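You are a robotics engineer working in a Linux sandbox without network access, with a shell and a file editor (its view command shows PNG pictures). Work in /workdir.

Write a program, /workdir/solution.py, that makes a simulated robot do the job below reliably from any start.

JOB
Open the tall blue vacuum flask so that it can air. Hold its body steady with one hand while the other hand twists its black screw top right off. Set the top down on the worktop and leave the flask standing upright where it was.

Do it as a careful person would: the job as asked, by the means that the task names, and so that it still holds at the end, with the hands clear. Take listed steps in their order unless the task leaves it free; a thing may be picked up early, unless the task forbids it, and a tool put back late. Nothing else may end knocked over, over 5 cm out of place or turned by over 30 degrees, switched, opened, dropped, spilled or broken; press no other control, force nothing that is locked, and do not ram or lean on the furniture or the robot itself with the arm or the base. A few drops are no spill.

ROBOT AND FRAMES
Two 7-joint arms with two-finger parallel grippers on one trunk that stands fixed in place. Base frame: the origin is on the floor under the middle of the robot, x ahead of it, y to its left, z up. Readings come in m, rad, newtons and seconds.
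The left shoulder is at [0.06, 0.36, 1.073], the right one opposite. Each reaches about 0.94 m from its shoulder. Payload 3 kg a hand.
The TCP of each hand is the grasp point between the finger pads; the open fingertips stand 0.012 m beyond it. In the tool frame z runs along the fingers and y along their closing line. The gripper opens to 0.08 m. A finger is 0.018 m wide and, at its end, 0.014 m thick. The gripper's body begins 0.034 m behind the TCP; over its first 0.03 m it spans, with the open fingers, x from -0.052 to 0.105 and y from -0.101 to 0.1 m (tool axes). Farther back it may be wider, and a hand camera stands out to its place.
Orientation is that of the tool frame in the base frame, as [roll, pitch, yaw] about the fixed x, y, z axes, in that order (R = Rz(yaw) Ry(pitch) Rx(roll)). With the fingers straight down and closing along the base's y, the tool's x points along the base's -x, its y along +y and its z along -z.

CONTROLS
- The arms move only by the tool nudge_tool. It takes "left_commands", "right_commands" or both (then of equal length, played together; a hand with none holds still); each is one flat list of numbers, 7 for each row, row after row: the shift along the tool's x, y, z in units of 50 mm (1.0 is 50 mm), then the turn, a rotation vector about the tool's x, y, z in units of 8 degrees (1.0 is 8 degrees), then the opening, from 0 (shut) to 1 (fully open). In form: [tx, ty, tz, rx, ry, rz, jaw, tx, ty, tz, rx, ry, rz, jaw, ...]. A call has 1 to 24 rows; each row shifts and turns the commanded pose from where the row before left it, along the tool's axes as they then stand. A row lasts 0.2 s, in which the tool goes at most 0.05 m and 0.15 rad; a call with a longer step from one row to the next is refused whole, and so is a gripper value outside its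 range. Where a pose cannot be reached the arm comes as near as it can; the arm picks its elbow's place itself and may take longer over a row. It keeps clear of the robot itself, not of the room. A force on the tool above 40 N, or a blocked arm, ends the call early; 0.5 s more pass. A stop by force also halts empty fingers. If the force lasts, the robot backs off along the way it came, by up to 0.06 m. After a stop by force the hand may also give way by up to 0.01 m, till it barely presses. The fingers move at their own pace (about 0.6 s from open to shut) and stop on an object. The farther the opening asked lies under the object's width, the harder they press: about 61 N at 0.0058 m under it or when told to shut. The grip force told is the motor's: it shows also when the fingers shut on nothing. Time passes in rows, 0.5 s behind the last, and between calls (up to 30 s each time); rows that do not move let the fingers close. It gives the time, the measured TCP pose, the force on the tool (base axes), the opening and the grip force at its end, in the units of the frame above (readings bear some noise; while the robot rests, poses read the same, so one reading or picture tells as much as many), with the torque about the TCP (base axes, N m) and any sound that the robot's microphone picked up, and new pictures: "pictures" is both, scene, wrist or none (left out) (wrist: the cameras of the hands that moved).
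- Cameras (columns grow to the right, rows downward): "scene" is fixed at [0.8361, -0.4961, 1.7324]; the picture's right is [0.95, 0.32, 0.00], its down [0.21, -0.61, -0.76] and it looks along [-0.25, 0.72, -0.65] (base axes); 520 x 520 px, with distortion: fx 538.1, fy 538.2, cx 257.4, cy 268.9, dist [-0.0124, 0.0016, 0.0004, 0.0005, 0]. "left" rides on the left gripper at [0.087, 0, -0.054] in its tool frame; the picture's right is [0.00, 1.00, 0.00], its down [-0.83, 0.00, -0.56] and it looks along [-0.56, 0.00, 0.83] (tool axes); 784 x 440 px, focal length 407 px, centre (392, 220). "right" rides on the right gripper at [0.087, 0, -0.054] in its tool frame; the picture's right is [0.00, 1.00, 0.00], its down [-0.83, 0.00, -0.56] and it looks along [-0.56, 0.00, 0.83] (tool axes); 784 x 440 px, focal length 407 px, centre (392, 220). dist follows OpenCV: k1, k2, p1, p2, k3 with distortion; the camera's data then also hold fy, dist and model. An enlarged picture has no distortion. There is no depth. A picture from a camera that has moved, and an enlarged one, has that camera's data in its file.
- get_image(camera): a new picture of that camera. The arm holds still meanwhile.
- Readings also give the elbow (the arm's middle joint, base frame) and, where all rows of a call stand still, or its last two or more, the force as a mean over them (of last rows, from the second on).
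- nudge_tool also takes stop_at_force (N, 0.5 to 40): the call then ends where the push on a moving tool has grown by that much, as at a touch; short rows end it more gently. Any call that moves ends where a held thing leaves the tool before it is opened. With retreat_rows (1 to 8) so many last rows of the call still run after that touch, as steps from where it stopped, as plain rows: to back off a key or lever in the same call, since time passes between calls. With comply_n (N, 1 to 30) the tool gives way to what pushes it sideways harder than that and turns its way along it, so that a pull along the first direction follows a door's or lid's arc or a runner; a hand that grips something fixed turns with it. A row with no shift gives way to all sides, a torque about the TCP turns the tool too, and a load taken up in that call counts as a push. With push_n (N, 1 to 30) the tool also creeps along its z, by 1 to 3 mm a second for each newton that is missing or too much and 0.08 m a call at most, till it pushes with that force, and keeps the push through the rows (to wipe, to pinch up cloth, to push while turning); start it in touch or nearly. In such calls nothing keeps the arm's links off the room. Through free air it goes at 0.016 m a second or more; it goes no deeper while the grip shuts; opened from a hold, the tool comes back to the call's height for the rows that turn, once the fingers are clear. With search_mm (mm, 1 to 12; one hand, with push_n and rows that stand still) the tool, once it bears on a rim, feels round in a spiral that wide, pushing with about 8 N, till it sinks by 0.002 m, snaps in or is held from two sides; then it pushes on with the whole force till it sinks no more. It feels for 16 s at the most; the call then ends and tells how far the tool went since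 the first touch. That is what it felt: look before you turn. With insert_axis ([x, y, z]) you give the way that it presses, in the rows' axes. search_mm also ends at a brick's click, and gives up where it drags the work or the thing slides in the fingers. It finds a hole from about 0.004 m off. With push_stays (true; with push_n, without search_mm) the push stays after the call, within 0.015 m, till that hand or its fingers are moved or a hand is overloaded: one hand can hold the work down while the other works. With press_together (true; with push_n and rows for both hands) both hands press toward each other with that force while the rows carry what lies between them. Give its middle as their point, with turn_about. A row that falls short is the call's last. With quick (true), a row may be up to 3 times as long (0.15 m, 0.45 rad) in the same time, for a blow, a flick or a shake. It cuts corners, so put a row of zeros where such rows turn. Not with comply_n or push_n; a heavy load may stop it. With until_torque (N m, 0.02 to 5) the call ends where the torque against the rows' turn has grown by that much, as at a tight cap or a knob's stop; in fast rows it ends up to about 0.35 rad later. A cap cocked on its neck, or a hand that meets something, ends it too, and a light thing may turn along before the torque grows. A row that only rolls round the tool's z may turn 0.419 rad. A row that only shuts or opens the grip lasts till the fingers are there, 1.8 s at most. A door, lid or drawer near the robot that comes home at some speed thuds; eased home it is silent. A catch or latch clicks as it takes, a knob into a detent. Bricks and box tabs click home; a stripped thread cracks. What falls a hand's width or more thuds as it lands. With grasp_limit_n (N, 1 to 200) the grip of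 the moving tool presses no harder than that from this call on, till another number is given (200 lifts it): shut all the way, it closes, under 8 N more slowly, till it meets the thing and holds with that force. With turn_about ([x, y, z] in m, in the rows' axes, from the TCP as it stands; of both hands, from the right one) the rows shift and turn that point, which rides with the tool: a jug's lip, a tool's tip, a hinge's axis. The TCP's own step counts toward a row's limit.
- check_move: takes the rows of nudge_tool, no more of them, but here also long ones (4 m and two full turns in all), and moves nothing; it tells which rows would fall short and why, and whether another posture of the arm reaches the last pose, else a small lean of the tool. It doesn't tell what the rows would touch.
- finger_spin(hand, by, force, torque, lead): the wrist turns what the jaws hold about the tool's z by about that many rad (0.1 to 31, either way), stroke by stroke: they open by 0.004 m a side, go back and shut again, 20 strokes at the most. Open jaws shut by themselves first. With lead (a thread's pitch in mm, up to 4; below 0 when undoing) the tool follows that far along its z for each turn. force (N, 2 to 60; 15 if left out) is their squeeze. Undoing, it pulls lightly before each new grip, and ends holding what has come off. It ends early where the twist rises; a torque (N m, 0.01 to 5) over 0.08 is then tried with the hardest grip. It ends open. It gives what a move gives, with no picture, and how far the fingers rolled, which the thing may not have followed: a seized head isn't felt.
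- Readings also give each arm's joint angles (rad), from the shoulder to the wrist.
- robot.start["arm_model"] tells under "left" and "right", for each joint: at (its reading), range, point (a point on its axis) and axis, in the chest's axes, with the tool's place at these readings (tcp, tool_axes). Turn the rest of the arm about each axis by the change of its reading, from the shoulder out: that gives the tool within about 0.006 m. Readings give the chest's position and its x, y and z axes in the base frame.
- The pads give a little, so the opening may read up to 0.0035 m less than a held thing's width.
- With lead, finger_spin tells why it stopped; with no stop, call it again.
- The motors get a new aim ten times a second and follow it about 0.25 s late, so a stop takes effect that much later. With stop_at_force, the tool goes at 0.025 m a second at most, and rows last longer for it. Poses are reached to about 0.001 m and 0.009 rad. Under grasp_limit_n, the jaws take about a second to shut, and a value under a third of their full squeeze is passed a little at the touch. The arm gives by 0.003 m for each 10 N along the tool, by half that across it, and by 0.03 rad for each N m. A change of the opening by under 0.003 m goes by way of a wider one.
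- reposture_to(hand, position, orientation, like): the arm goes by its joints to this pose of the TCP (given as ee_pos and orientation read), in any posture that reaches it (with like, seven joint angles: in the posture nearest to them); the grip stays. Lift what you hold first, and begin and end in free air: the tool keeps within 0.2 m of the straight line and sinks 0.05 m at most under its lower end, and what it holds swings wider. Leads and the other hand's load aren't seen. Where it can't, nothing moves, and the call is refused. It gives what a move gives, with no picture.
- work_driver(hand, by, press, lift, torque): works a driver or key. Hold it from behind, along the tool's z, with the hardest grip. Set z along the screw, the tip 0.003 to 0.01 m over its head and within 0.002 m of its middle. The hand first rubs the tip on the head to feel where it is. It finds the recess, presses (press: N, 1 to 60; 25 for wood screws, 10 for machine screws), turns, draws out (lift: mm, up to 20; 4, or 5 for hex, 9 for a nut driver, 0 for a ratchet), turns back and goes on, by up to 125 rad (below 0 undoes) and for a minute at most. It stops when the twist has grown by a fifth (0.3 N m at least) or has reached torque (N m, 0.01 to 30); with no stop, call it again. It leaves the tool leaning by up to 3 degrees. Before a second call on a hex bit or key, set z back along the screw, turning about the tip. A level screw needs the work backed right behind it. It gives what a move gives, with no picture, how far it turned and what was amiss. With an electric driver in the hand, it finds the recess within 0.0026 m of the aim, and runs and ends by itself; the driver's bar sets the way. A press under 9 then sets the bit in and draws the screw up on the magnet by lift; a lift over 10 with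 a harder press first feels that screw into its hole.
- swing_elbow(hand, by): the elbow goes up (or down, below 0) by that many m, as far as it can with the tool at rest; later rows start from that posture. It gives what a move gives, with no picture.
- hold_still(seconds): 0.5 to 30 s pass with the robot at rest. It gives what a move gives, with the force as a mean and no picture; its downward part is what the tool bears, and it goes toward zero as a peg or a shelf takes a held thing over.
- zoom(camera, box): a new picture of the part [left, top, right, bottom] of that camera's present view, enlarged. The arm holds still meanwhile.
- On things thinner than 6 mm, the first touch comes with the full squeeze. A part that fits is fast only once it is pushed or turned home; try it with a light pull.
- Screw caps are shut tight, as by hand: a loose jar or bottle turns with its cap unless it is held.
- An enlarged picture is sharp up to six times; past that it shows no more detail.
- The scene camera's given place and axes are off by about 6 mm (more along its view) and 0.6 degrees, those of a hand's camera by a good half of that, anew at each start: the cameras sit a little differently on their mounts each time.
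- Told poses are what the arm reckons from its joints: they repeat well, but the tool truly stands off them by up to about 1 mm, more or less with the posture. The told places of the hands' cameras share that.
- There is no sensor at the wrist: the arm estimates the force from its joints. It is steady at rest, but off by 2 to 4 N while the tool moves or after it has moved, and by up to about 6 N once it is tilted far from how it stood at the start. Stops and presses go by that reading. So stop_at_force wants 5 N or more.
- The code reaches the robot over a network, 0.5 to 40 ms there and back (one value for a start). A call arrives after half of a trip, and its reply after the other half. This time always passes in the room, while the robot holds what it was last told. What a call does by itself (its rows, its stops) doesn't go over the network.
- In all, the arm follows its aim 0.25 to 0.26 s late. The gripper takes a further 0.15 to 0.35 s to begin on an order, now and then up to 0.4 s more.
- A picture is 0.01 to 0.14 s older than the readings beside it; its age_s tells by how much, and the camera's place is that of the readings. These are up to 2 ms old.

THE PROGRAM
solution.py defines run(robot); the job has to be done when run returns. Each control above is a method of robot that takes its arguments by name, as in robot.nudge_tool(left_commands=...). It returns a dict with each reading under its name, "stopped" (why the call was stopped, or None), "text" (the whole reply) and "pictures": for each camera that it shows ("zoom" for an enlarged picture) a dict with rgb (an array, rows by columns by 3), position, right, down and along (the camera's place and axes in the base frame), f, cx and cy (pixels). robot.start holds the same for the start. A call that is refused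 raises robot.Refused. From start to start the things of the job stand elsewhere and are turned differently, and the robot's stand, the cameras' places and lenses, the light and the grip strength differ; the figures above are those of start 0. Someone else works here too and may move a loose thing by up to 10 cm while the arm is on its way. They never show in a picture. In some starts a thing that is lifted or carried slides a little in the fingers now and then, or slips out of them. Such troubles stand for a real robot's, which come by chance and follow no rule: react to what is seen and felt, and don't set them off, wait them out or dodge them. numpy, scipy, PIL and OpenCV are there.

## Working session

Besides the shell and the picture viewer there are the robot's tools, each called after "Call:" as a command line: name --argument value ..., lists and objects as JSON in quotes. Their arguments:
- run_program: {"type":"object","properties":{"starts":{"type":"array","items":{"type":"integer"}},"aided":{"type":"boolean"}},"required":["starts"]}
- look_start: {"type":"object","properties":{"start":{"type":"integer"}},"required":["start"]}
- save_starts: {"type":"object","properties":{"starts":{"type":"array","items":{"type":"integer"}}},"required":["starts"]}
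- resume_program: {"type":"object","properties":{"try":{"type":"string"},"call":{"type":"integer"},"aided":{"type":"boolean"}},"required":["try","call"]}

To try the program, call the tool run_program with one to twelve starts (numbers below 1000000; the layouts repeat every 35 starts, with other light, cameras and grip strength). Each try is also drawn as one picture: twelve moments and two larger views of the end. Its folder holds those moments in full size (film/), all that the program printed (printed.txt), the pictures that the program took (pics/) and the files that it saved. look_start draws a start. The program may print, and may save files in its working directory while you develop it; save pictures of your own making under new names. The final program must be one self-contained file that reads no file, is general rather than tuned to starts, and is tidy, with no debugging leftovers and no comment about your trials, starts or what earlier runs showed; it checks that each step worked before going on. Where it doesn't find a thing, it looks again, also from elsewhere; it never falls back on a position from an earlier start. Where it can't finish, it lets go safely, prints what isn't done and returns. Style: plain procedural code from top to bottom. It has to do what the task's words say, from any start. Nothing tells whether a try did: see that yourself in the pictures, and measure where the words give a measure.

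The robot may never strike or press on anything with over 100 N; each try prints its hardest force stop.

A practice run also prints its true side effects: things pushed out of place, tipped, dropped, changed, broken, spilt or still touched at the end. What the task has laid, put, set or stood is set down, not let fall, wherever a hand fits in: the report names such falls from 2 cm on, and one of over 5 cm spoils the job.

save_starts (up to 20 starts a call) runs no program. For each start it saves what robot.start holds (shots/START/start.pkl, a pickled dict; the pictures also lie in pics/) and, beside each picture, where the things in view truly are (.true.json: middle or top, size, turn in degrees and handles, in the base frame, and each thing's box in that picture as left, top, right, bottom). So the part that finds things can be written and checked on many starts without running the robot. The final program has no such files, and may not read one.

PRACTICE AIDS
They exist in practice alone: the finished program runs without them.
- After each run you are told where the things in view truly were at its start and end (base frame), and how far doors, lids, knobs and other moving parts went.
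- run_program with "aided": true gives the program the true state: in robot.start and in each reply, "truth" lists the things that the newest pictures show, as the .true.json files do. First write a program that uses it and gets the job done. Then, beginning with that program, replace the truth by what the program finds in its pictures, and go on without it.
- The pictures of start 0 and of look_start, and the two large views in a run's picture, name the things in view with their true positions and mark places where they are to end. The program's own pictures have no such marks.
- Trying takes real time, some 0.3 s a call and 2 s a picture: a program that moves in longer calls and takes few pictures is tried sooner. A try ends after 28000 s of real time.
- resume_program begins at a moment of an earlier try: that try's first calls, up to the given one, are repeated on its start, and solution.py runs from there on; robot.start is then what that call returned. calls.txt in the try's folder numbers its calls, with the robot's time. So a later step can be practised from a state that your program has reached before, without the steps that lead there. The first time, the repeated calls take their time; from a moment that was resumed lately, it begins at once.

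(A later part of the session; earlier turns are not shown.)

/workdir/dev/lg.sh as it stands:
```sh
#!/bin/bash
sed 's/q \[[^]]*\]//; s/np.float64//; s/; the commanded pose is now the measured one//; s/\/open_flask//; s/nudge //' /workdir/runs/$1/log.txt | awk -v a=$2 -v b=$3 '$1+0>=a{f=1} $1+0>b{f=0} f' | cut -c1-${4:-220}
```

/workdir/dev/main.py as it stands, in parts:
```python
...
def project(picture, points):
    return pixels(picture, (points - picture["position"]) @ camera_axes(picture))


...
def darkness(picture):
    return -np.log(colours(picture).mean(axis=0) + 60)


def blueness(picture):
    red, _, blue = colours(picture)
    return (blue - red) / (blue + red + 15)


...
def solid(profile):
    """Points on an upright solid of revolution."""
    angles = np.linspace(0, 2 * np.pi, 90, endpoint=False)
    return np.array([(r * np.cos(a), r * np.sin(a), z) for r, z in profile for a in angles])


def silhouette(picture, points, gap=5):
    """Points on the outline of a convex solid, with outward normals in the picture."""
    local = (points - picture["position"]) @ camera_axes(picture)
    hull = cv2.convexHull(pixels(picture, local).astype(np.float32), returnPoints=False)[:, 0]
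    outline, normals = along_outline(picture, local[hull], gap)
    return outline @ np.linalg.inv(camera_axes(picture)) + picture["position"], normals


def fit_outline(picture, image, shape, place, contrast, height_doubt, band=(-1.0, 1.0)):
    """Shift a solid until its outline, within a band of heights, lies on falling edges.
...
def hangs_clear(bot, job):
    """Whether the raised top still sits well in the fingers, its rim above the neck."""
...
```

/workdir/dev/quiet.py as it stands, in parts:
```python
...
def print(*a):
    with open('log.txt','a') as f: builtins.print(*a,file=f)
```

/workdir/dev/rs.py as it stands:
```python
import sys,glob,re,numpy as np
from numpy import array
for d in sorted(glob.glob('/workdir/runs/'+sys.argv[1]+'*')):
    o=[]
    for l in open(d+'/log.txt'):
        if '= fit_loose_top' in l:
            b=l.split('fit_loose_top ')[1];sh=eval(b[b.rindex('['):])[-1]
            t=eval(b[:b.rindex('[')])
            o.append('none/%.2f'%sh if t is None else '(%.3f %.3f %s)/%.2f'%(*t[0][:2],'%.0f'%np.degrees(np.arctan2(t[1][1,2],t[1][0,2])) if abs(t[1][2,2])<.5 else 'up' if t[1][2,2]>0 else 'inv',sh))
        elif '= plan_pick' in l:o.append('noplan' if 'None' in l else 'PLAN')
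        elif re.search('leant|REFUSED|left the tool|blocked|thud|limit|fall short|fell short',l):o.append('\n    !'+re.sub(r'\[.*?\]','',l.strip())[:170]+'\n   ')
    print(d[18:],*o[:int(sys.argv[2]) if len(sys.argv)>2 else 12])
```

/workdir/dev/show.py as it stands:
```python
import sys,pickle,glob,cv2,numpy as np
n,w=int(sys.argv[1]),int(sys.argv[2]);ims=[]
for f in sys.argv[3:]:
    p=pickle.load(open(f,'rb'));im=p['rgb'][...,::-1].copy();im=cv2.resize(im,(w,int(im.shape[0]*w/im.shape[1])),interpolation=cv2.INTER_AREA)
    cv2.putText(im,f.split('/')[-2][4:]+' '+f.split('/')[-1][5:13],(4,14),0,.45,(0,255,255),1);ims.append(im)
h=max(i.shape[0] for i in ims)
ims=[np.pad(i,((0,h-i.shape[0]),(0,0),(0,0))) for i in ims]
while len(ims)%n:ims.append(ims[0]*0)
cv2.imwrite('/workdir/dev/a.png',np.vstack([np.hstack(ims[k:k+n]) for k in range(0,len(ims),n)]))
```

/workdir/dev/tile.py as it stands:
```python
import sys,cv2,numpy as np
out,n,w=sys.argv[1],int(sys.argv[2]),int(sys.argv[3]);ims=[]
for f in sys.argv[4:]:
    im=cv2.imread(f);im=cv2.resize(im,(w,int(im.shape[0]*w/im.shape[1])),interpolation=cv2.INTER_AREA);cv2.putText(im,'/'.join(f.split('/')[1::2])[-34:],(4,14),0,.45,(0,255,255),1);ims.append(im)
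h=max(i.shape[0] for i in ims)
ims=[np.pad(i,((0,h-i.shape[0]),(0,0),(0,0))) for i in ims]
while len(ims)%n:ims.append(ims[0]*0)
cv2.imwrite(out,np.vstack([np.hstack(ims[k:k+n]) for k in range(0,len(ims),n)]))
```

```bash
cd /workdir && python3 dev/rs.py 018 14; for s in 13 34 16 28 29 30 31 33 1 32; do grep -A6 'look.*hangs_clear' runs/018_start$s/log.txt | grep fit_outline | sed 's/.*array(\[//; s/np.float64//' | awk '{printf "%s/%s ", substr($3,1,6), substr($NF,2,4)} END{print ""}'; done
```

```text
start1 (0.726 0.355 102)/0.57 PLAN (0.725 0.354 107)/0.47 (0.726 0.357 113)/0.43 
    !128 nudge l retrieve_top 206.8  F  w 0.0 q  stopped in row 4 (left hand): the held thing left the tool; the commanded pose is now the measured one
    (0.753 0.310 -150)/0.57 PLAN (0.752 0.304 -150)/0.70 (0.752 0.305 -150)/0.63 
    !159 nudge l retrieve_top 266.9  F  w 0.0 q  stopped in row 4 (left hand): the held thing left the tool; the commanded pose is now the measured one
    (0.908 0.111 -150)/0.62 noplan noplan (0.911 0.115 30)/0.60
start13 (0.991 -0.311 inv)/0.48 noplan noplan (0.998 -0.309 inv)/0.60 noplan noplan (0.998 -0.309 inv)/0.61 noplan noplan
start16 
    !85 nudge r set_jaw/set_down/open_flask 132.8  F  w 0.08 q  heard: thud
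    (0.808 -0.409 up)/0.90 PLAN (0.810 -0.410 up)/0.99 (0.810 -0.410 up)/0.99 
    !130 nudge r set_jaw/set_down/retrieve_top 207.8  F  w 0.08 q  heard: thud
    (0.907 -0.546 0)/0.71 PLAN (0.912 -0.547 0)/0.70 (0.911 -0.547 2)/0.56 
    !164 nudge r set_jaw/set_down/retrieve_top 272.6  F  w 0.08 q  heard: thud
    (0.773 -0.530 96)/0.89 PLAN (0.775 -0.533 96)/0.93
start28 
    !84 nudge l set_jaw/set_down/open_flask 135.9  F  w 0.08 q  heard: thud
    (0.856 0.325 up)/0.86 PLAN (0.857 0.324 up)/0.98 (0.858 0.324 up)/0.98 (0.875 0.335 up)/0.90 PLAN (0.877 0.335 up)/0.98 (0.877 0.335 up)/0.97 
    !162 nudge l set_jaw/set_down/retrieve_top 271.8  F  w 0.08 q  heard: thud
    (0.817 0.245 -54)/0.67 PLAN (0.820 0.246 -49)/0.78 (0.820 0.245 -51)/0.79
start29 
    !84 nudge r set_down/open_flask 133.9  F  w 0.0 q  heard: thud stopped in row 10 (right hand): the held thing left the tool; the commanded pose is now the measured one
    (0.782 -0.394 up)/0.91 PLAN (0.783 -0.395 up)/0.99 (0.783 -0.395 up)/0.97 
    !129 nudge r set_down/retrieve_top 207.5  F  w 0.0 q  heard: thud, thud stopped in row 7 (right hand): the held thing left the tool; the commanded pose is now the measured
    none/0.16 none/0.30 none/0.17 none/0.30 none/0.18 none/0.30
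start30 
    !83 nudge r set_down/open_flask 135.2  F  w 0.0 q  stopped in row 3 (right hand): the held thing left the tool; the commanded pose is now the measured one
    
    !102 nudge r set_down/open_flask 160.1  F  w 0.0 q  heard: thud stopped in row 6 (right hand): the held thing left the tool; the commanded pose is now the measured one
    (0.775 -0.128 up)/0.89 PLAN (0.777 -0.130 up)/0.98 (0.777 -0.129 up)/0.98 (0.849 -0.188 up)/0.95 PLAN (0.850 -0.190 up)/0.99 (0.851 -0.190 up)/0.98 (0.837 -0.199 up)/0.99
start31 
    !83 nudge r set_jaw/set_down/open_flask 134.2  F  w 0.0801 q  heard: thud
    (0.772 -0.151 90)/0.89 PLAN (0.769 -0.148 90)/0.92 (0.769 -0.149 90)/0.88 
    !128 nudge r set_jaw/set_down/retrieve_top 208.3  F  w 0.0801 q  heard: thud
    (0.923 -0.303 72)/0.60 PLAN none/0.25 (0.923 -0.303 72)/0.60 PLAN none/0.25 (0.923 -0.303 72)/0.60 PLAN
start32 
    !83 nudge r set_jaw/set_down/open_flask 130.8  F  w 0.08 q  heard: thud
    
    !84 nudge r set_down/open_flask 132.5  F  w 0.08 q  heard: thud
    none/0.15 none/0.15 none/0.16 none/0.15
start33 (0.869 0.217 up)/0.90 PLAN (0.869 0.217 up)/0.97 (0.869 0.216 up)/0.96 (0.750 0.233 up)/0.89 PLAN (0.750 0.232 up)/0.97 (0.750 0.232 up)/0.96 
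    !161 nudge l set_down/retrieve_top 258.3  F  w 0.0723 q  heard: thud
    
    !162 nudge l set_down/retrieve_top 259.5  F  w 0.0 q  stopped in row 4 (left hand): the held thing left the tool; the commanded pose is now the measured one
    (0.809 0.232 -12)/0.64 PLAN (0.809 0.229 -12)/0.85 (0.808 0.229 -12)/0.81
start34 
    !84 nudge l set_jaw/set_down/open_flask 130.6  F  w 0.08 q  heard: thud
    (0.823 0.222 up)/0.88 PLAN (0.824 0.222 up)/0.97 (0.824 0.222 up)/0.98 
    !126 nudge l retrieve_top 202.5  F  w 0.0 q  stopped in row 4 (left hand): the held thing left the tool; the commanded pose is now the measured one
    (0.807 0.247 up)/0.88 PLAN (0.808 0.247 up)/0.98 (0.808 0.247 up)/0.98 
    !157 nudge l retrieve_top 261.8  F  w 0.0 q  stopped in row 4 (left hand): the held thing left the tool; the commanded pose is now the measured one
    (0.752 0.250 -174)/0.61 PLAN (0.756 0.249 -174)/0.99
1.1706/0.79 1.1705/0.80 1.1674/0.65 1.1704/0.77 1.1701/0.73 
1.1615/0.84 1.1615/0.81 1.1615/0.82 1.1615/0.82 1.1614/0.82 
1.1694/0.79 1.1693/0.75 1.1691/0.79 1.1553/0.34 1.1553/0.33 
0.1318/0.75 0.1318/0.76 1.1581/0.38 1.1578/0.40 1.1578/0.44 
1.1715/0.81 1.1714/0.81 1.1549/0.40 1.1534/0.38 1.1536/0.38 
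1.167/0.73 1.1669/0.73 1.1601/0.41 1.16/0.41 1.1603/0.42 ,/0.65 ,/0.68 ,/0.67 1.1628/0.45 1.1628/0.43 
1.1601/0.37 1.16/0.39 1.1597/0.36 1.1597/0.34 1.1595/0.35 
1.1544/0.28 1.1586/0.33 1.158/0.28 1.1583/0.28 1.1583/0.31 
1.151/0.28 1.1523/0.26 1.1524/0.26 1.1521/0.25 1.1508/0.25 
1.167/0.60 1.1666/0.57 -0.039/0.37 -0.039/0.39 -0.039/0.37 
```

```bash
cd /workdir && ls runs/018_start13/film | tail -4; python3 dev/tile.py dev/a.png 5 400 $(for s in 13 34 16 28 29 30 31 33 1 32; do ls runs/018_start$s/film/* | tail -1; done)
```

```text
08_159s.png
09_190s.png
10_219s.png
11_259s.png
```

View /workdir/dev/a.png

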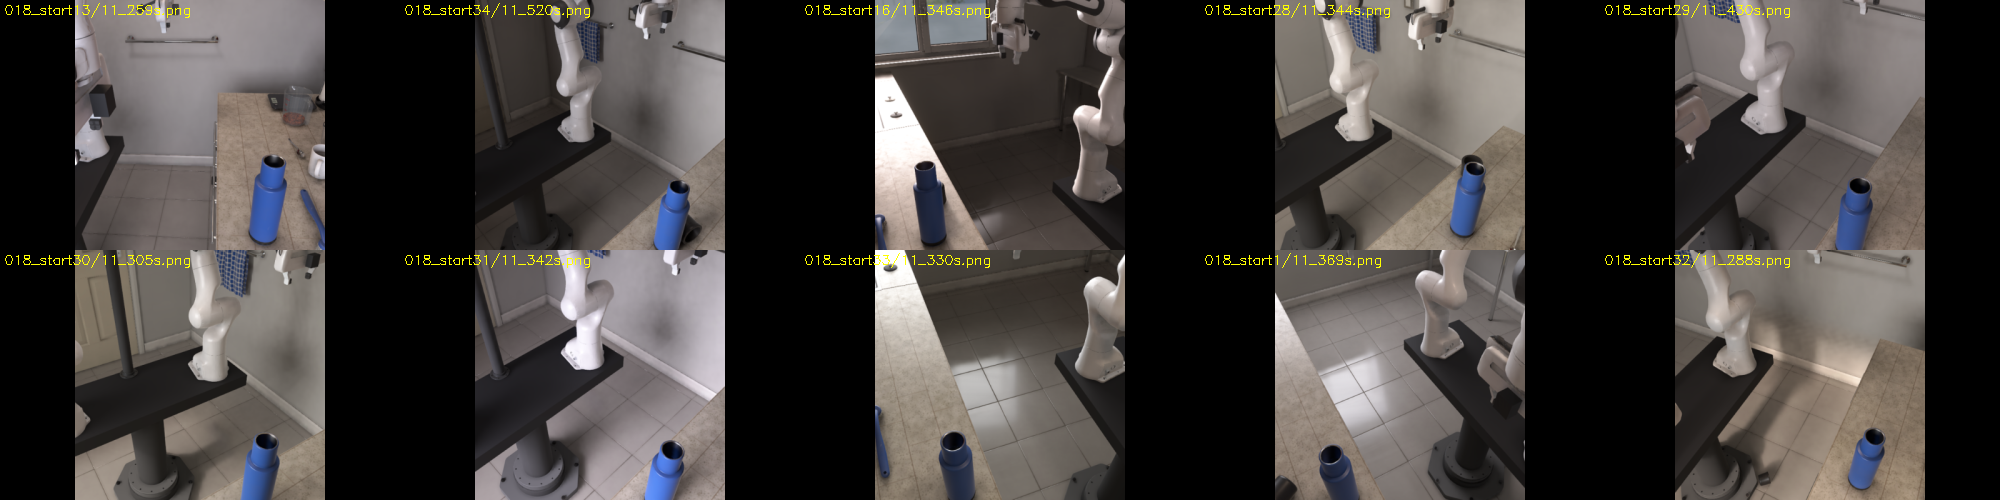

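```bash
cd /workdir && dev/lg.sh 018_start34 121 127 200; echo; dev/lg.sh 018_start34 154 158 200; echo;  python3 dev/rs.py 018_start34 40 | tail -8; echo; dev/lg.sh 018_start1 124 129 200;  dev/lg.sh 018_start1 156 160 200; echo; dev/lg.sh 018_start30 79 104 200
```

```text
121 look left retrieve_top [([0.842, 0.016, 1.026], -120.0, 0), ([0.825, 0.222, 0.933], -104.0, 0)]
  = fit_loose_top (array([0.8243, 0.2216, 0.933 ]), array([[1., 0., 0.], [0., 1., 0.], [0., 0., 1.]])) [0.97]
122 l retrieve_top 195.8 [0.7961, 0.2225, 0.9936] F [-0.4, -1.0, 0.7] w 0.08 
123 look left retrieve_top [([0.842, 0.016, 1.026], -120.0, 0), ([0.825, 0.222, 0.933], -104.0, 0)]
  = fit_loose_top (array([0.824 , 0.2219, 0.933 ]), array([[1., 0., 0.], [0., 1., 0.], [0., 0., 1.]])) [0.98]
124 l retrieve_top 198.8 [0.8227, 0.2224, 0.9462] F [0.5, -3.3, 0.4] w 0.08 
125 l set_jaw/retrieve_top 200.4 [0.8231, 0.2228, 0.9466] F [0.6, -2.1, 0.2] w 0.0714 
126 l retrieve_top 202.5 [0.8231, 0.2234, 0.9966] F [0.2, -2.1, -0.7] w 0.0  stopped in row 4 (left hand): the held thing left the tool
127 l set_down/set_down/retrieve_top 203.8 [0.862, 0.1867, 0.9877] F [-0.3, -1.1, 1.5] w 0.0 

154 look left retrieve_top [([0.842, 0.016, 1.026], -120.0, 0), ([0.809, 0.247, 0.933], -84.0, 0)]
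  = fit_loose_top (array([0.808 , 0.2469, 0.933 ]), array([[1., 0., 0.], [0., 1., 0.], [0., 0., 1.]])) [0.98]
155 l retrieve_top 257.9 [0.8066, 0.2474, 0.9475] F [-1.4, -1.5, 0.8] w 0.08 
156 l set_jaw/retrieve_top 259.6 [0.8066, 0.2474, 0.9475] F [-1.2, -1.2, 0.8] w 0.0726 
157 l retrieve_top 261.8 [0.8077, 0.2476, 0.9982] F [-1.5, -1.5, -0.6] w 0.0  stopped in row 4 (left hand): the held thing left the tool
158 l set_down/set_down/retrieve_top 263.4 [0.8617, 0.1872, 0.9882] F [-1.8, -1.1, -0.2] w 0.0 

    !190 nudge l set_down/retrieve_top 326.2  F  w 0.0613 q  heard: thud
    
    !191 nudge l set_down/retrieve_top 327.2  F  w 0.0 q  stopped in row 3 (left hand): the held thing left the tool; the commanded pose is now the measured one
    (0.835 0.296 72)/0.73 PLAN (0.837 0.296 72)/0.91 (0.836 0.296 74)/0.71 
    !222 nudge l retrieve_top 380.9  F  w 0.0 q  stopped in row 4 (left hand): the held thing left the tool; the commanded pose is now the measured one
    (0.870 0.254 78)/0.72 PLAN (0.871 0.254 78)/0.93 (0.872 0.254 76)/0.79 
    !256 nudge l set_jaw/set_down/retrieve_top 448.3  F  w 0.08 q  heard: thud
    (0.857 0.087 168)/0.50 noplan noplan (0.857 0.087 168)/0.51 noplan noplan

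124 l retrieve_top 200.1 [0.7116, 0.3982, 0.9916] F [0.8, 1.0, -0.6] w 0.08 
125 look left retrieve_top [([0.757, 0.205, 1.026], -127.0, 0), ([0.722, 0.353, 0.937], -78.0, 90)]
  = fit_loose_top (array([0.7263, 0.3574, 0.937 ]), array([[ 0. , -0.9205, -0.3907], [ 0. , -0.3907, 0.9205], [-1. , -0. , 0. ]])) [0.42, 0.42, 0.43]
126 l retrieve_top 203.2 [0.7188, 0.3767, 0.9425] F [1.0, -0.2, 0.7] w 0.08 
127 l set_jaw/retrieve_top 204.9 [0.7188, 0.3769, 0.9425] F [1.6, -1.3, 0.4] w 0.0693 
128 l retrieve_top 206.8 [0.7183, 0.3765, 0.9922] F [1.5, 1.9, -1.5] w 0.0  stopped in row 4 (left hand): the held thing left the tool
129 l set_down/set_down/retrieve_top 211.5 [0.7794, 0.4658, 0.9932] F [-2.3, -0.4, 0.3] w 0.0 
156 look left retrieve_top [([0.757, 0.205, 1.026], -127.0, 0), ([0.752, 0.307, 0.936], 121.0, 90)]
  = fit_loose_top (array([0.7519, 0.3049, 0.937 ]), array([[-0. , 0.5 , -0.866], [-0. , -0.866, -0.5 ], [-1. , 0. , 0. ]])) [0.6, 0.62, 0.63]
157 l retrieve_top 263.0 [0.7514, 0.305, 0.9639] F [0.9, -0.5, 0.5] w 0.08 
158 l set_jaw/retrieve_top 264.6 [0.7518, 0.3048, 0.9635] F [0.3, 0.7, -0.7] w 0.0655 
159 l retrieve_top 266.9 [0.752, 0.3055, 1.0138] F [-0.1, -0.2, -1.4] w 0.0  stopped in row 4 (left hand): the held thing left the tool
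160 l set_down/set_down/retrieve_top 268.5 [0.7922, 0.3771, 1.004] F [0.9, 0.1, -0.1] w 0.0 

79 r unscrew_top 129.2 [0.8035, -0.0286, 1.1526] F [-2.1, -0.8, 1.9] w 0.0728 
80 r pull_top/unscrew_top 130.7 [0.8034, -0.0286, 1.1564] F [-1.7, -0.1, -1.8] w 0.0728 
81 r pull_top/unscrew_top 134.0 [0.8029, -0.027, 1.2202] F [-1.2, -3.9, -0.6] w 0.0737 
82 look right hangs_clear [([0.806, -0.028, 1.027], -117.0, 0), ([0.805, -0.027, 1.193], -101.0, 1)]
  = fit_outline (array([ 0.8045, -0.0262, 1.167 ]), (0.7341772151898734)) 
  = fit_outline (array([ 0.8045, -0.0262, 1.1669]), (0.7341772151898734)) 
  = fit_outline (array([ 0.8053, -0.0252, 1.1601]), (0.4174757281553398)) 
  = fit_outline (array([ 0.8054, -0.0252, 1.16 ]), (0.41904761904761906)) 
  = fit_outline (array([ 0.8053, -0.0252, 1.1603]), (0.4230769230769231)) 
83 r set_down 135.2 [0.8099, -0.0681, 1.2213] F [-1.8, -4.0, 2.2] w 0.0  stopped in row 3 (right hand): the held thing left the tool
84 r set_down 136.9 [0.8106, -0.066, 1.2202] F [-0.6, -2.2, 1.0] w 0.0 
85 r set_jaw/set_down 138.3 [0.8107, -0.066, 1.2203] F [-0.8, -2.0, 0.9] w 0.0801 
86 r set_down 140.0 [0.8093, -0.0686, 1.2702] F [-2.0, -0.9, -2.2] w 0.0801 
87 r set_jaw/let_go 140.8 [0.8092, -0.0684, 1.2706] F [-1.7, -2.3, -0.3] w 0.0801 
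88 r open_flask 141.5 [0.809, -0.068, 1.2605] F [-0.7, -2.9, 3.9] w 0.0801 
89 r locate_top 142.8 [0.7425, -0.0387, 1.2518] F [-2.2, -2.2, -0.3] w 0.0801 
90 look right see_top_on_neck/locate_top [([0.805, -0.028, 1.027], -117.0, 0), ([0.805, -0.028, 1.136], -89.0, 0)]
  = fit_outline (array([ 0.8042, -0.0268, 1.1013]), (0.9239130434782609)) 
91 check every row is in reach
92 check every row is in reach
93 r grip_top/unscrew_top 145.6 [0.7743, -0.0159, 1.1903] F [-2.8, -2.6, 0.5] w 0.0801 
94 r grip_top/unscrew_top 146.3 [0.7749, -0.0182, 1.1896] F [-1.9, -2.9, 0.9] w 0.0801 
95 look right see_top_on_neck/grip_top [([0.805, -0.028, 1.027], -117.0, 0), ([0.805, -0.028, 1.136], -89.0, 0)]
  = fit_outline (array([ 0.8043, -0.0273, 1.1021]), (0.95)) 
96 r grip_top/unscrew_top 148.1 [0.8029, -0.0271, 1.1517] F [-2.7, -2.4, 1.0] w 0.0801 
97 r set_jaw/grip_top/unscrew_top 149.7 [0.8031, -0.0274, 1.1515] F [-1.9, -3.1, 0.3] w 0.0726 
98 r pull_top/unscrew_top 151.3 [0.8035, -0.0271, 1.1568] F [-3.4, -4.3, 0.1] w 0.0726 
99 r pull_top/unscrew_top 154.6 [0.8042, -0.0289, 1.2213] F [-1.8, -2.4, -1.8] w 0.0726 
100 look right hangs_clear [([0.806, -0.028, 1.027], -117.0, 0), ([0.806, -0.029, 1.206], -60.0, 0)]
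  = fit_outline (array([ 0.8055, -0.028 , 1.172 ]), (0.6533333333333333)) 
  = fit_outline (array([ 0.8056, -0.028 , 1.1717]), (0.6842105263157895)) 
  = fit_outline (array([ 0.8056, -0.028 , 1.1718]), (0.6710526315789473)) 
  = fit_outline (array([ 0.8065, -0.0268, 1.1628]), (0.45054945054945056)) 
  = fit_outline (array([ 0.8065, -0.0267, 1.1628]), (0.4375)) 
101 r set_down 157.6 [0.8363, -0.2008, 1.0611] F [-2.0, -2.6, 0.4] w 0.0726 
102 r set_down 160.1 [0.8362, -0.2009, 1.061] F [0.7, -3.8, 0.7] w 0.0  heard: thud stopped in row 6 (right hand): the held thing left the tool
103 r set_jaw/set_down 161.4 [0.8362, -0.2009, 1.061] F [1.1, -3.4, 1.0] w 0.0799 
104 r set_down 163.1 [0.8358, -0.2006, 1.1118] F [-1.5, -3.1, 0.1] w 0.0799 
```

```bash
cd /workdir && python3 dev/show.py 3 640 runs/018_start{13,31,33,1}/look*hangs_clear.pkl $(ls runs/018_start31/look*retrieve_top.pkl | sed -n 3p) $(ls runs/018_start13/look*inspect*.pkl | sed -n 1p)
```

```text
(no output)
```

View /workdir/dev/a.png

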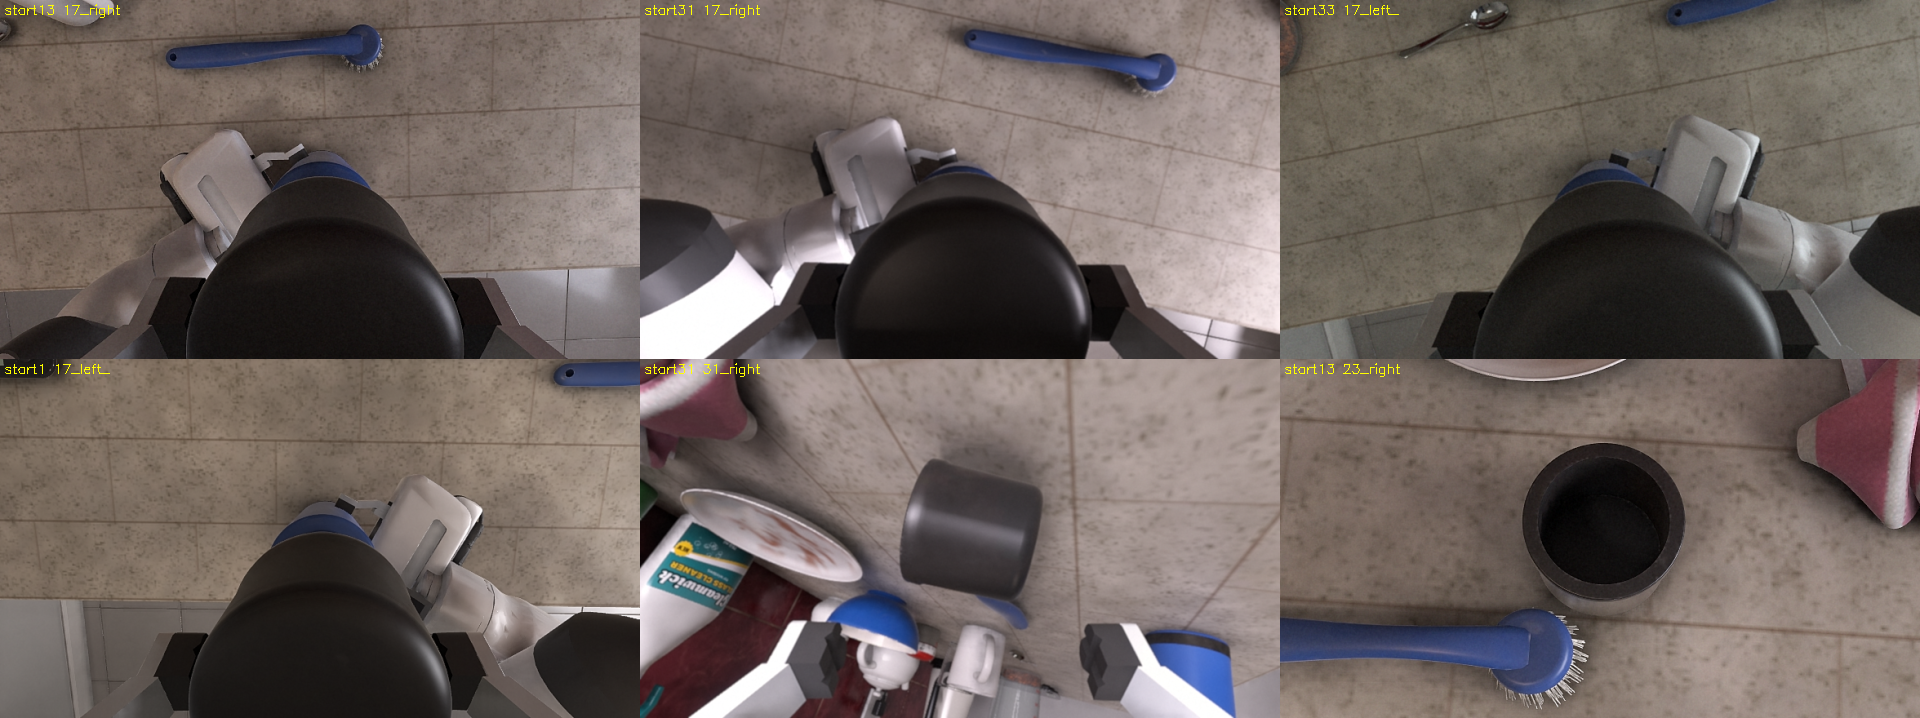

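```bash
cd /workdir/dev && cat > t13.py <<'EOF'
import main as M, pickle, glob, numpy as np, cv2
np.set_printoptions(precision=4,suppress=True,linewidth=200)
ims=[]
for f in sorted(glob.glob('../runs/018*/look*hangs_clear.pkl')):
    p=pickle.load(open(f,'rb'));h='left' if '_left_' in f else 'right'
    t=[t for t in p['truth'] if t['name']=='flask cup'][0]
    rim=np.array(t['centre'])-[0,0,.033]
    r=M.fit_outline(p,M.darkness(p),M.solid(M.TOP_PROFILE),rim,.06,.02)
    print(f[12:20],rim,t['tilt'],'tcp',np.array(p['now'][h+'_ee_pos']),p['now'][h+'_gripper_width'],r[0]-rim,round(r[1],2))
    im=p['rgb'].copy()
    for q,c in ((rim,(0,255,0)),(r[0],(255,0,0))):
        for x in M.project(p,M.silhouette(p,M.solid(M.TOP_PROFILE)+q)[0]): cv2.circle(im,(int(x[0]),int(x[1])),1,c,-1)
    if any(s in f for s in ('t31','t33','t1/','t13')): ims.append(im)
cv2.imwrite('a.png',np.vstack([np.hstack(ims[:2]),np.hstack(ims[2:4])])[...,::-1])
EOF
python3 t13.py
```

```text
start1/l [0.758 0.211 1.172] 1 tcp [0.7576 0.2107 1.2167] 0.073 [ 0.0024 -0.0008 -0.0205] 0.26
start13/ [ 0.787 -0.227  1.171] 0 tcp [ 0.7871 -0.2283  1.2173] 0.0731 [ 0.0003 -0.0021 -0.0004] 0.72
start16/ [ 0.793 -0.206  1.169] 1 tcp [ 0.7915 -0.2055  1.2177] 0.0716 [0.0003 0.0011 0.0004] 0.76
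start28/ [0.825 0.131 1.17 ] 0 tcp [0.8236 0.1317 1.2187] 0.072 [ 0.      0.0008 -0.002 ] 0.78
start29/ [ 0.684 -0.104  1.172] 1 tcp [ 0.6831 -0.1037  1.2146] 0.0725 [-0.0011  0.0009 -0.0004] 0.81
start30/ [ 0.805 -0.027  1.16 ] 1 tcp [ 0.8029 -0.027   1.2202] 0.0737 [-0.0005  0.0008  0.007 ] 0.74
start30/ [ 0.806 -0.029  1.173] 0 tcp [ 0.8042 -0.0289  1.2213] 0.0726 [-0.0005  0.001  -0.0009] 0.65
start31/ [ 0.757 -0.041  1.172] 0 tcp [ 0.756  -0.0415  1.2196] 0.073 [ 0.0017 -0.0001 -0.0117] 0.37
start32/ [ 0.786 -0.041  1.17 ] 0 tcp [ 0.7845 -0.0411  1.2182] 0.0727 [ 0.0005  0.0006 -0.0033] 0.59
start33/ [0.757 0.056 1.172] 0 tcp [0.7559 0.0572 1.2181] 0.0716 [ 0.002   0.0009 -0.0187] 0.26
start34/ [0.843 0.016 1.162] 1 tcp [0.8403 0.0166 1.222 ] 0.0725 [-0.0006 -0.0002 -0.0005] 0.82
```

View /workdir/dev/a.png

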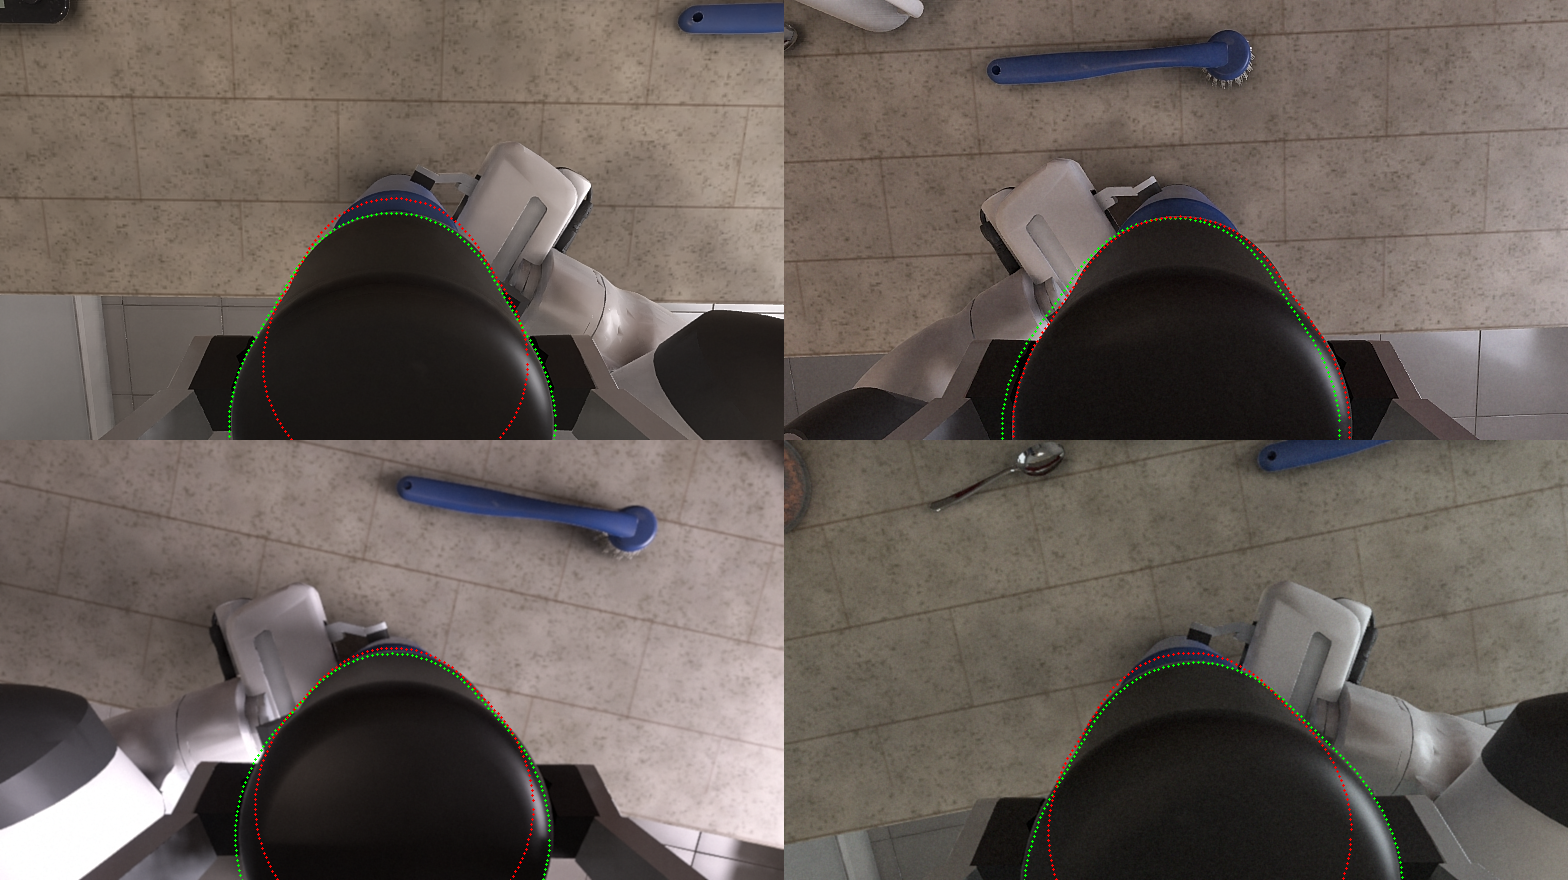

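```bash
cd /workdir/dev && cat > t13.py <<'EOF'
import main as M, pickle, glob, numpy as np, cv2
np.set_printoptions(precision=4,suppress=True,linewidth=200)
for f in sorted(glob.glob('../runs/018*/look*hangs_clear.pkl')):
    p=pickle.load(open(f,'rb'))
    t=[t for t in p['truth'] if t['name']=='flask cup'][0]
    rim=np.array(t['centre'])-[0,0,.033];o=[]
    for w in (.5,1,2):
        im=M.darkness(p)-w*np.maximum(M.blueness(p)-.05,0)
        for dz in (0.016,.008,0,-.008):
            r=M.fit_outline(p,im,M.solid(M.TOP_PROFILE),rim+[.001,-.001,dz],.06,.02)
            o.append('%5.1f/%.2f'%((r[0]-rim)[2]*1000,r[1]))
        o.append('|')
    print(f[12:20],*o)
EOF
python3 t13.py; cat > t14.py <<'EOF'
import main as M, pickle, glob, numpy as np, cv2
R=[]
for f in sorted(glob.glob('../runs/01[358]*/look*see_top*.pkl'))[::3]:
    p=pickle.load(open(f,'rb'))
    t=[t for t in p['truth'] if t['name']=='flask cup']
    b=[t for t in p['truth'] if t['name']=='vacuum flask']
    if not b: continue
    on=t and t[0]['centre'][2]>1.1
    rim=np.array(t[0]['centre'])-[0,0,.033] if on else np.r_[b[0]['centre'][:2],1.102]
    o=[bool(on)]
    for w in (0,1):
        r=M.fit_outline(p,M.darkness(p)-w*np.maximum(M.blueness(p)-.05,0),M.solid(M.TOP_PROFILE),rim+[.002,-.002,0],.06,.02)
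        o+=[*((r[0]-rim)*1000),r[1]]
    R.append(o)
R=np.array(R);np.set_printoptions(precision=2,suppress=True,linewidth=200)
a=R[R[:,0]==1,1:];print(len(a),a.mean(0),a.std(0),a.min(0),a.max(0),sep='\n');print(R[R[:,0]==0,1:])
EOF
python3 t14.py
```

```text
start1/l   4.4/0.85   4.2/0.84   3.9/0.85   3.7/0.86 |   4.4/0.85   4.2/0.87   3.9/0.84   3.5/0.87 |  -1.5/0.85  -2.5/0.85  -2.0/0.83  -2.5/0.80 |
start13/  -0.3/0.80  -0.5/0.73  -0.6/0.80  -1.0/0.80 |  -0.8/0.83  -1.0/0.80  -1.2/0.81  -1.5/0.83 |  -3.6/0.83  -3.6/0.93  -3.6/0.83  -4.0/0.80 |
start16/  -0.1/0.82  -0.3/0.79  -0.2/0.79  -0.4/0.86 |  -0.4/0.79  -0.6/0.79  -0.8/0.80  -0.9/0.79 |  -1.2/0.82  -1.2/0.82  -1.6/0.80  -2.0/0.76 |
start28/  -1.7/0.78  -1.7/0.82  -1.8/0.79  -1.9/0.78 |  -1.9/0.80  -1.8/0.79  -1.8/0.80  -2.0/0.74 |  -1.9/0.79  -1.9/0.82  -2.0/0.78  -2.1/0.80 |
start29/  -0.5/0.79  -0.5/0.76  -0.6/0.77  -0.7/0.77 |  -1.2/0.79  -1.2/0.79  -1.2/0.79  -1.4/0.76 |  -3.7/0.84  -3.8/0.86  -3.7/0.85  -3.9/0.87 |
start30/   7.0/0.76   6.9/0.75   7.0/0.74   0.3/0.42 |   7.0/0.76   6.9/0.75   7.0/0.74   0.3/0.42 |   7.0/0.76   6.9/0.75   7.0/0.74   0.3/0.42 |
start30/  -1.0/0.65  -1.0/0.65  -1.0/0.65  -1.1/0.69 |  -1.0/0.65  -1.0/0.65  -1.0/0.65  -1.1/0.69 |  -1.0/0.65  -1.0/0.65  -1.0/0.65  -1.1/0.69 |
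start31/ -11.3/0.37 -11.2/0.35  -3.2/0.65  -4.0/0.67 | -11.5/0.40  -4.2/0.70  -3.9/0.70  -4.3/0.66 | -11.3/0.46  -5.1/0.63  -5.5/0.67  -6.2/0.59 |
start32/ -12.1/0.39  -2.6/0.62  -3.3/0.58  -3.5/0.61 | -12.1/0.39  -2.6/0.62  -3.3/0.58  -3.5/0.61 | -12.1/0.39  -2.6/0.62  -3.3/0.58  -3.5/0.61 |
start33/  -0.4/0.70  -0.3/0.71  -0.6/0.69  -0.8/0.71 |  -0.6/0.72  -0.7/0.72  -1.0/0.69  -1.1/0.69 |  -4.6/0.70  -4.5/0.73  -4.8/0.71  -5.1/0.71 |
start34/  -0.5/0.85  -0.5/0.85  -0.5/0.84  -0.5/0.82 |  -0.5/0.85  -0.5/0.85  -0.5/0.84  -0.5/0.82 |  -0.5/0.85  -0.5/0.85  -0.5/0.84  -0.5/0.82 |
83
[-0.11  0.19 -0.52  0.92 -0.11  0.19 -0.51  0.93]
[0.44 0.8  0.68 0.07 0.43 0.8  0.68 0.06]
[-1.1  -1.68 -2.25  0.68 -1.1  -1.68 -2.25  0.73]
[1.25 1.6  1.32 1.   0.97 1.6  1.32 1.  ]
[[ -2.68  -4.96 -60.75   0.31  -3.1   -5.44 -52.91   0.36]
 [  0.27  -0.03 -40.38   0.45   0.54   2.28 -39.4    0.35]
 [  0.99  -0.83 -46.11   0.79   1.25   3.26 -66.93   0.57]
 [ -2.17   3.42 -43.6    0.79  -3.2    0.94 -30.76   0.57]
 [  1.77  -0.89 -54.97   0.82   1.82  -0.35 -54.88   0.62]
 [  1.18   1.12 -42.83   0.6    1.51   1.33 -41.54   0.55]
 [  1.71   1.94 -42.94   0.53   5.52  -8.37 -28.07   0.26]
 [  0.56  -0.26 -29.14   0.54   2.82   0.13 -44.48   0.43]
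 [  1.19   1.23 -21.39   0.55   0.28  -6.49 -19.53   0.37]
 [ -0.4    0.26 -41.24   0.71   1.5    1.14 -54.98   0.58]
 [ -4.57  -0.1  -64.9    0.63   1.32 -11.59 -30.83   0.3 ]
 [ -1.09   1.51 -39.98   0.69  -0.83   0.32 -34.91   0.57]
 [  7.41  -6.74 -55.82   0.26  10.1   -5.1  -44.31   0.33]
 [  2.79   2.   -58.07   0.55   2.11   3.63 -59.     0.49]
 [ -1.48   1.23 -39.76   0.66  -2.3  -12.39   6.69   0.19]
 [  1.09  -1.28 -48.01   0.73   2.71   1.78 -58.71   0.56]
 [ -2.12   1.63 -48.02   0.68  -5.51  -0.94 -33.61   0.44]
 [  0.06   0.33 -41.2    0.69   2.6   -1.21 -52.5    0.4 ]
 [ 11.88 -13.01 -23.85   0.31  12.13 -12.84 -18.74   0.35]
 [ -0.21   1.63 -44.44   0.89  -3.39  -5.06 -49.82   0.36]
 [  0.7   -1.19 -38.34   0.62   2.48  -0.34 -53.16   0.63]
 [ -0.23   1.51 -47.17   0.75  -0.13   1.2  -43.72   0.49]
 [ -1.82  -4.09 -41.26   0.31   1.66  -7.91 -33.68   0.34]
 [  0.72  -0.57 -42.75   0.48   4.3    3.28 -30.85   0.36]
 [ -1.81   1.5  -46.58   0.66  -2.39   3.24 -46.18   0.5 ]
 [  0.97  -1.65 -48.78   0.71   0.76   0.59 -58.41   0.67]
 [ -0.41   1.39 -43.92   0.8   -0.62   1.15 -41.07   0.84]
 [ -1.17   1.52 -44.56   0.6    7.47  -8.01 -58.76   0.24]
 [  6.76 -14.62 -32.24   0.22  20.88 -11.85 -32.12   0.33]]
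```

```bash
cd /workdir && dev/lg.sh 018_start16 160 205 250 | grep -v "withdraw\|find_fallen"; echo; dev/lg.sh 018_start32 84 125 220 | grep -v withdraw | tail -22
```

```text
160 r retrieve_top 262.4 [0.8912, -0.5471, 0.9928] F [1.8, 0.8, 0.2] w 0.0728 
161 r set_down/retrieve_top 267.7 [0.7486, -0.3879, 1.0031] F [1.3, 0.8, -1.3] w 0.0728 
162 r set_down/retrieve_top 269.0 [0.7426, -0.3812, 1.0902] F [1.2, 2.4, -1.1] w 0.0728 
163 r set_down/retrieve_top 270.9 [0.7427, -0.3817, 1.0905] F [1.4, 1.6, 0.4] w 0.0728 
164 r set_jaw/set_down/retrieve_top 272.6 [0.743, -0.3808, 1.0908] F [1.0, 0.8, 0.9] w 0.08  heard: thud
165 r set_down/retrieve_top 274.1 [0.7429, -0.3826, 1.1392] F [1.1, 0.9, -0.8] w 0.08 
  = fit_loose_top (array([ 0.7727, -0.5296, 0.937 ]), array([[ 0. , -0.9945, -0.1045], [ 0. , -0.1045, 0.9945], [-1. , -0. , 0. ]])) [0.64, 0.64, 0.89]
  = plan_pick namespace(grip=(array([-0.0054, 0. , 0.0201]), array([[ 0.4695, 0. , 0.8829], [ 0. , -1. , 0. ], [ 0.8829, 0. , -0.4695]])), above=(array([ 0.6713, -0.4473, 1.3397]), array([[-0.0923, 0.9945, 0.0491], [ 0.8781, 0.1045, -0.4669], [-0.469
186 repos r reposture/retrieve_top 310.4 [0.6719, -0.4472, 1.3394] F [0.7, -1.4, 0.9] w 0.08 
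187 r retrieve_top 312.7 [0.7425, -0.4629, 1.1015] F [0.5, -1.0, 1.2] w 0.08 
188 r retrieve_top 316.6 [0.7668, -0.4683, 1.022] F [0.3, -0.7, 2.2] w 0.08 
189 look right retrieve_top [([0.793, -0.208, 1.026], 58.0, 0), ([0.773, -0.531, 0.937], 7.0, 90)]
  = fit_loose_top (array([ 0.7747, -0.5326, 0.937 ]), array([[ 0. , -0.9945, -0.1045], [ 0. , -0.1045, 0.9945], [-1. , -0. , 0. ]])) [0.64, 0.77, 0.93]
190 r retrieve_top 318.9 [0.7705, -0.4871, 0.9908] F [-0.4, -0.3, 0.6] w 0.08 
191 look right retrieve_top [([0.793, -0.208, 1.026], 58.0, 0), ([0.773, -0.531, 0.937], 7.0, 90)]
  = fit_loose_top (array([ 0.7744, -0.5327, 0.937 ]), array([[ 0. , -0.9903, -0.1392], [ 0. , -0.1392, 0.9903], [-1. , -0. , 0. ]])) [0.77, 0.78, 0.79]
192 r retrieve_top 322.2 [0.7724, -0.5139, 0.9431] F [0.2, -1.2, 0.9] w 0.08 
193 r set_jaw/retrieve_top 323.9 [0.7726, -0.5137, 0.9431] F [0.6, -0.9, 0.8] w 0.0728 
194 r retrieve_top 325.2 [0.7721, -0.5133, 0.9925] F [0.0, -0.7, -0.2] w 0.0728 
195 r set_down/set_down/retrieve_top 329.7 [0.7453, -0.3834, 0.9935] F [0.6, 1.7, 0.1] w 0.0728 
196 r set_down/set_down/retrieve_top 334.1 [0.7456, -0.3834, 0.9524] F [0.7, 2.3, 0.9] w 0.0728  stopped in row 19 (right hand): the force on the tool changed by as much as was asked; the commanded pose now lies on the row's line, as far along as the
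197 r set_jaw/set_down/set_down 335.3 [0.7456, -0.3834, 0.9523] F [0.8, 2.6, -0.5] w 0.08 
198 r set_down/set_down/retrieve_top 338.0 [0.7459, -0.4801, 1.0232] F [1.5, 1.0, 0.2] w 0.08 
199 look right set_down/set_down [([0.793, -0.208, 1.026], 58.0, 0), ([0.745, -0.378, 0.933], -54.0, 0)]
  = fit_loose_top (array([ 0.745 , -0.3772, 0.933 ]), array([[ 0., -1., 0.], [ 1., 0., 0.], [ 0., 0., 1.]])) [0.99]
204 look left find_flask [([0.793, -0.208, 1.026], 58.0, 0)]
  = search_flask None 
205 look right find_flask [([0.793, -0.208, 1.026], 58.0, 0)]
  = search_flask [ 0.8 -0.205 0.9 ] 

92 look right see_top_on_neck/locate_top [([0.786, -0.042, 1.027], -161.0, 0)]
  = fit_outline (array([ 0.7856, -0.0403, 1.0537]), (0.8481012658227848)) 
101 l find_fallen_top/retrieve_top 158.7 [0.5507, 0.3486, 1.3815] F [-1.4, 0.8, -1.4] w 0.08 
102 look left find_fallen_top/retrieve_top [([0.786, -0.042, 1.026], -161.0, 0)]
103 l find_fallen_top/retrieve_top 160.4 [0.45, 0.3995, 1.3812] F [0.8, 0.1, 0.2] w 0.08 
104 r find_fallen_top/retrieve_top 161.7 [0.5494, -0.3498, 1.3417] F [-1.1, -0.1, 1.1] w 0.08 
105 look right find_fallen_top/retrieve_top [([0.786, -0.042, 1.026], -161.0, 0)]
106 r find_fallen_top/retrieve_top 163.2 [0.4497, -0.4003, 1.3409] F [-0.1, 0.6, 0.3] w 0.08 
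107 repos r reposture/stand_ready/inspect_find/find_fallen_top 168.0 [0.86, -0.3648, 1.2699] F [0.0, 0.8, 1.4] w 0.08 
108 look right inspect_find/find_fallen_top [([0.786, -0.042, 1.026], -161.0, 0)]
109 look right inspect_find/find_fallen_top [([0.786, -0.042, 1.026], -161.0, 0)]
110 repos r reposture/stand_ready/inspect_find/find_fallen_top 169.8 [0.8381, -0.5493, 1.2499] F [-0.3, 0.8, 0.3] w 0.08 
111 look right inspect_find/find_fallen_top [([0.786, -0.042, 1.026], -161.0, 0)]
112 look right inspect_find/find_fallen_top [([0.786, -0.042, 1.026], -161.0, 0)]
  = fit_loose_top None [0.14, 0.15, 0.15]
117 l find_fallen_top/retrieve_top 184.6 [0.6064, 0.1365, 1.3805] F [0.6, 0.5, -1.2] w 0.08  left hand out of reach, approached as far as the arm can: row 11 (row 11: the arm is stretched; short by 0.008 m and 0.0 rad)
118 l find_fallen_top/retrieve_top 186.3 [0.6064, 0.135, 1.38] F [0.7, -0.1, -1.0] w 0.08  left hand out of reach, approached as far as the arm can: row 1 (row 1: the arm is stretched; short by 0.007 m and 0.0 rad)
119 l find_fallen_top/retrieve_top 187.0 [0.6067, 0.1346, 1.3802] F [0.7, -0.2, -0.8] w 0.08  left hand out of reach, approached as far as the arm can: row 1 (row 1: the arm is stretched; short by 0.006 m and 0.0 rad)
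122 l find_fallen_top/retrieve_top 191.6 [0.5499, 0.3501, 1.383] F [1.0, 0.2, 0.5] w 0.08 
123 look left find_fallen_top/retrieve_top [([0.786, -0.042, 1.026], -161.0, 0)]
124 l find_fallen_top/retrieve_top 193.1 [0.45, 0.3996, 1.3821] F [1.1, 0.1, -0.9] w 0.08 
125 r find_fallen_top/retrieve_top 194.4 [0.5498, -0.3502, 1.3409] F [-0.2, 0.4, 0.9] w 0.08 
```

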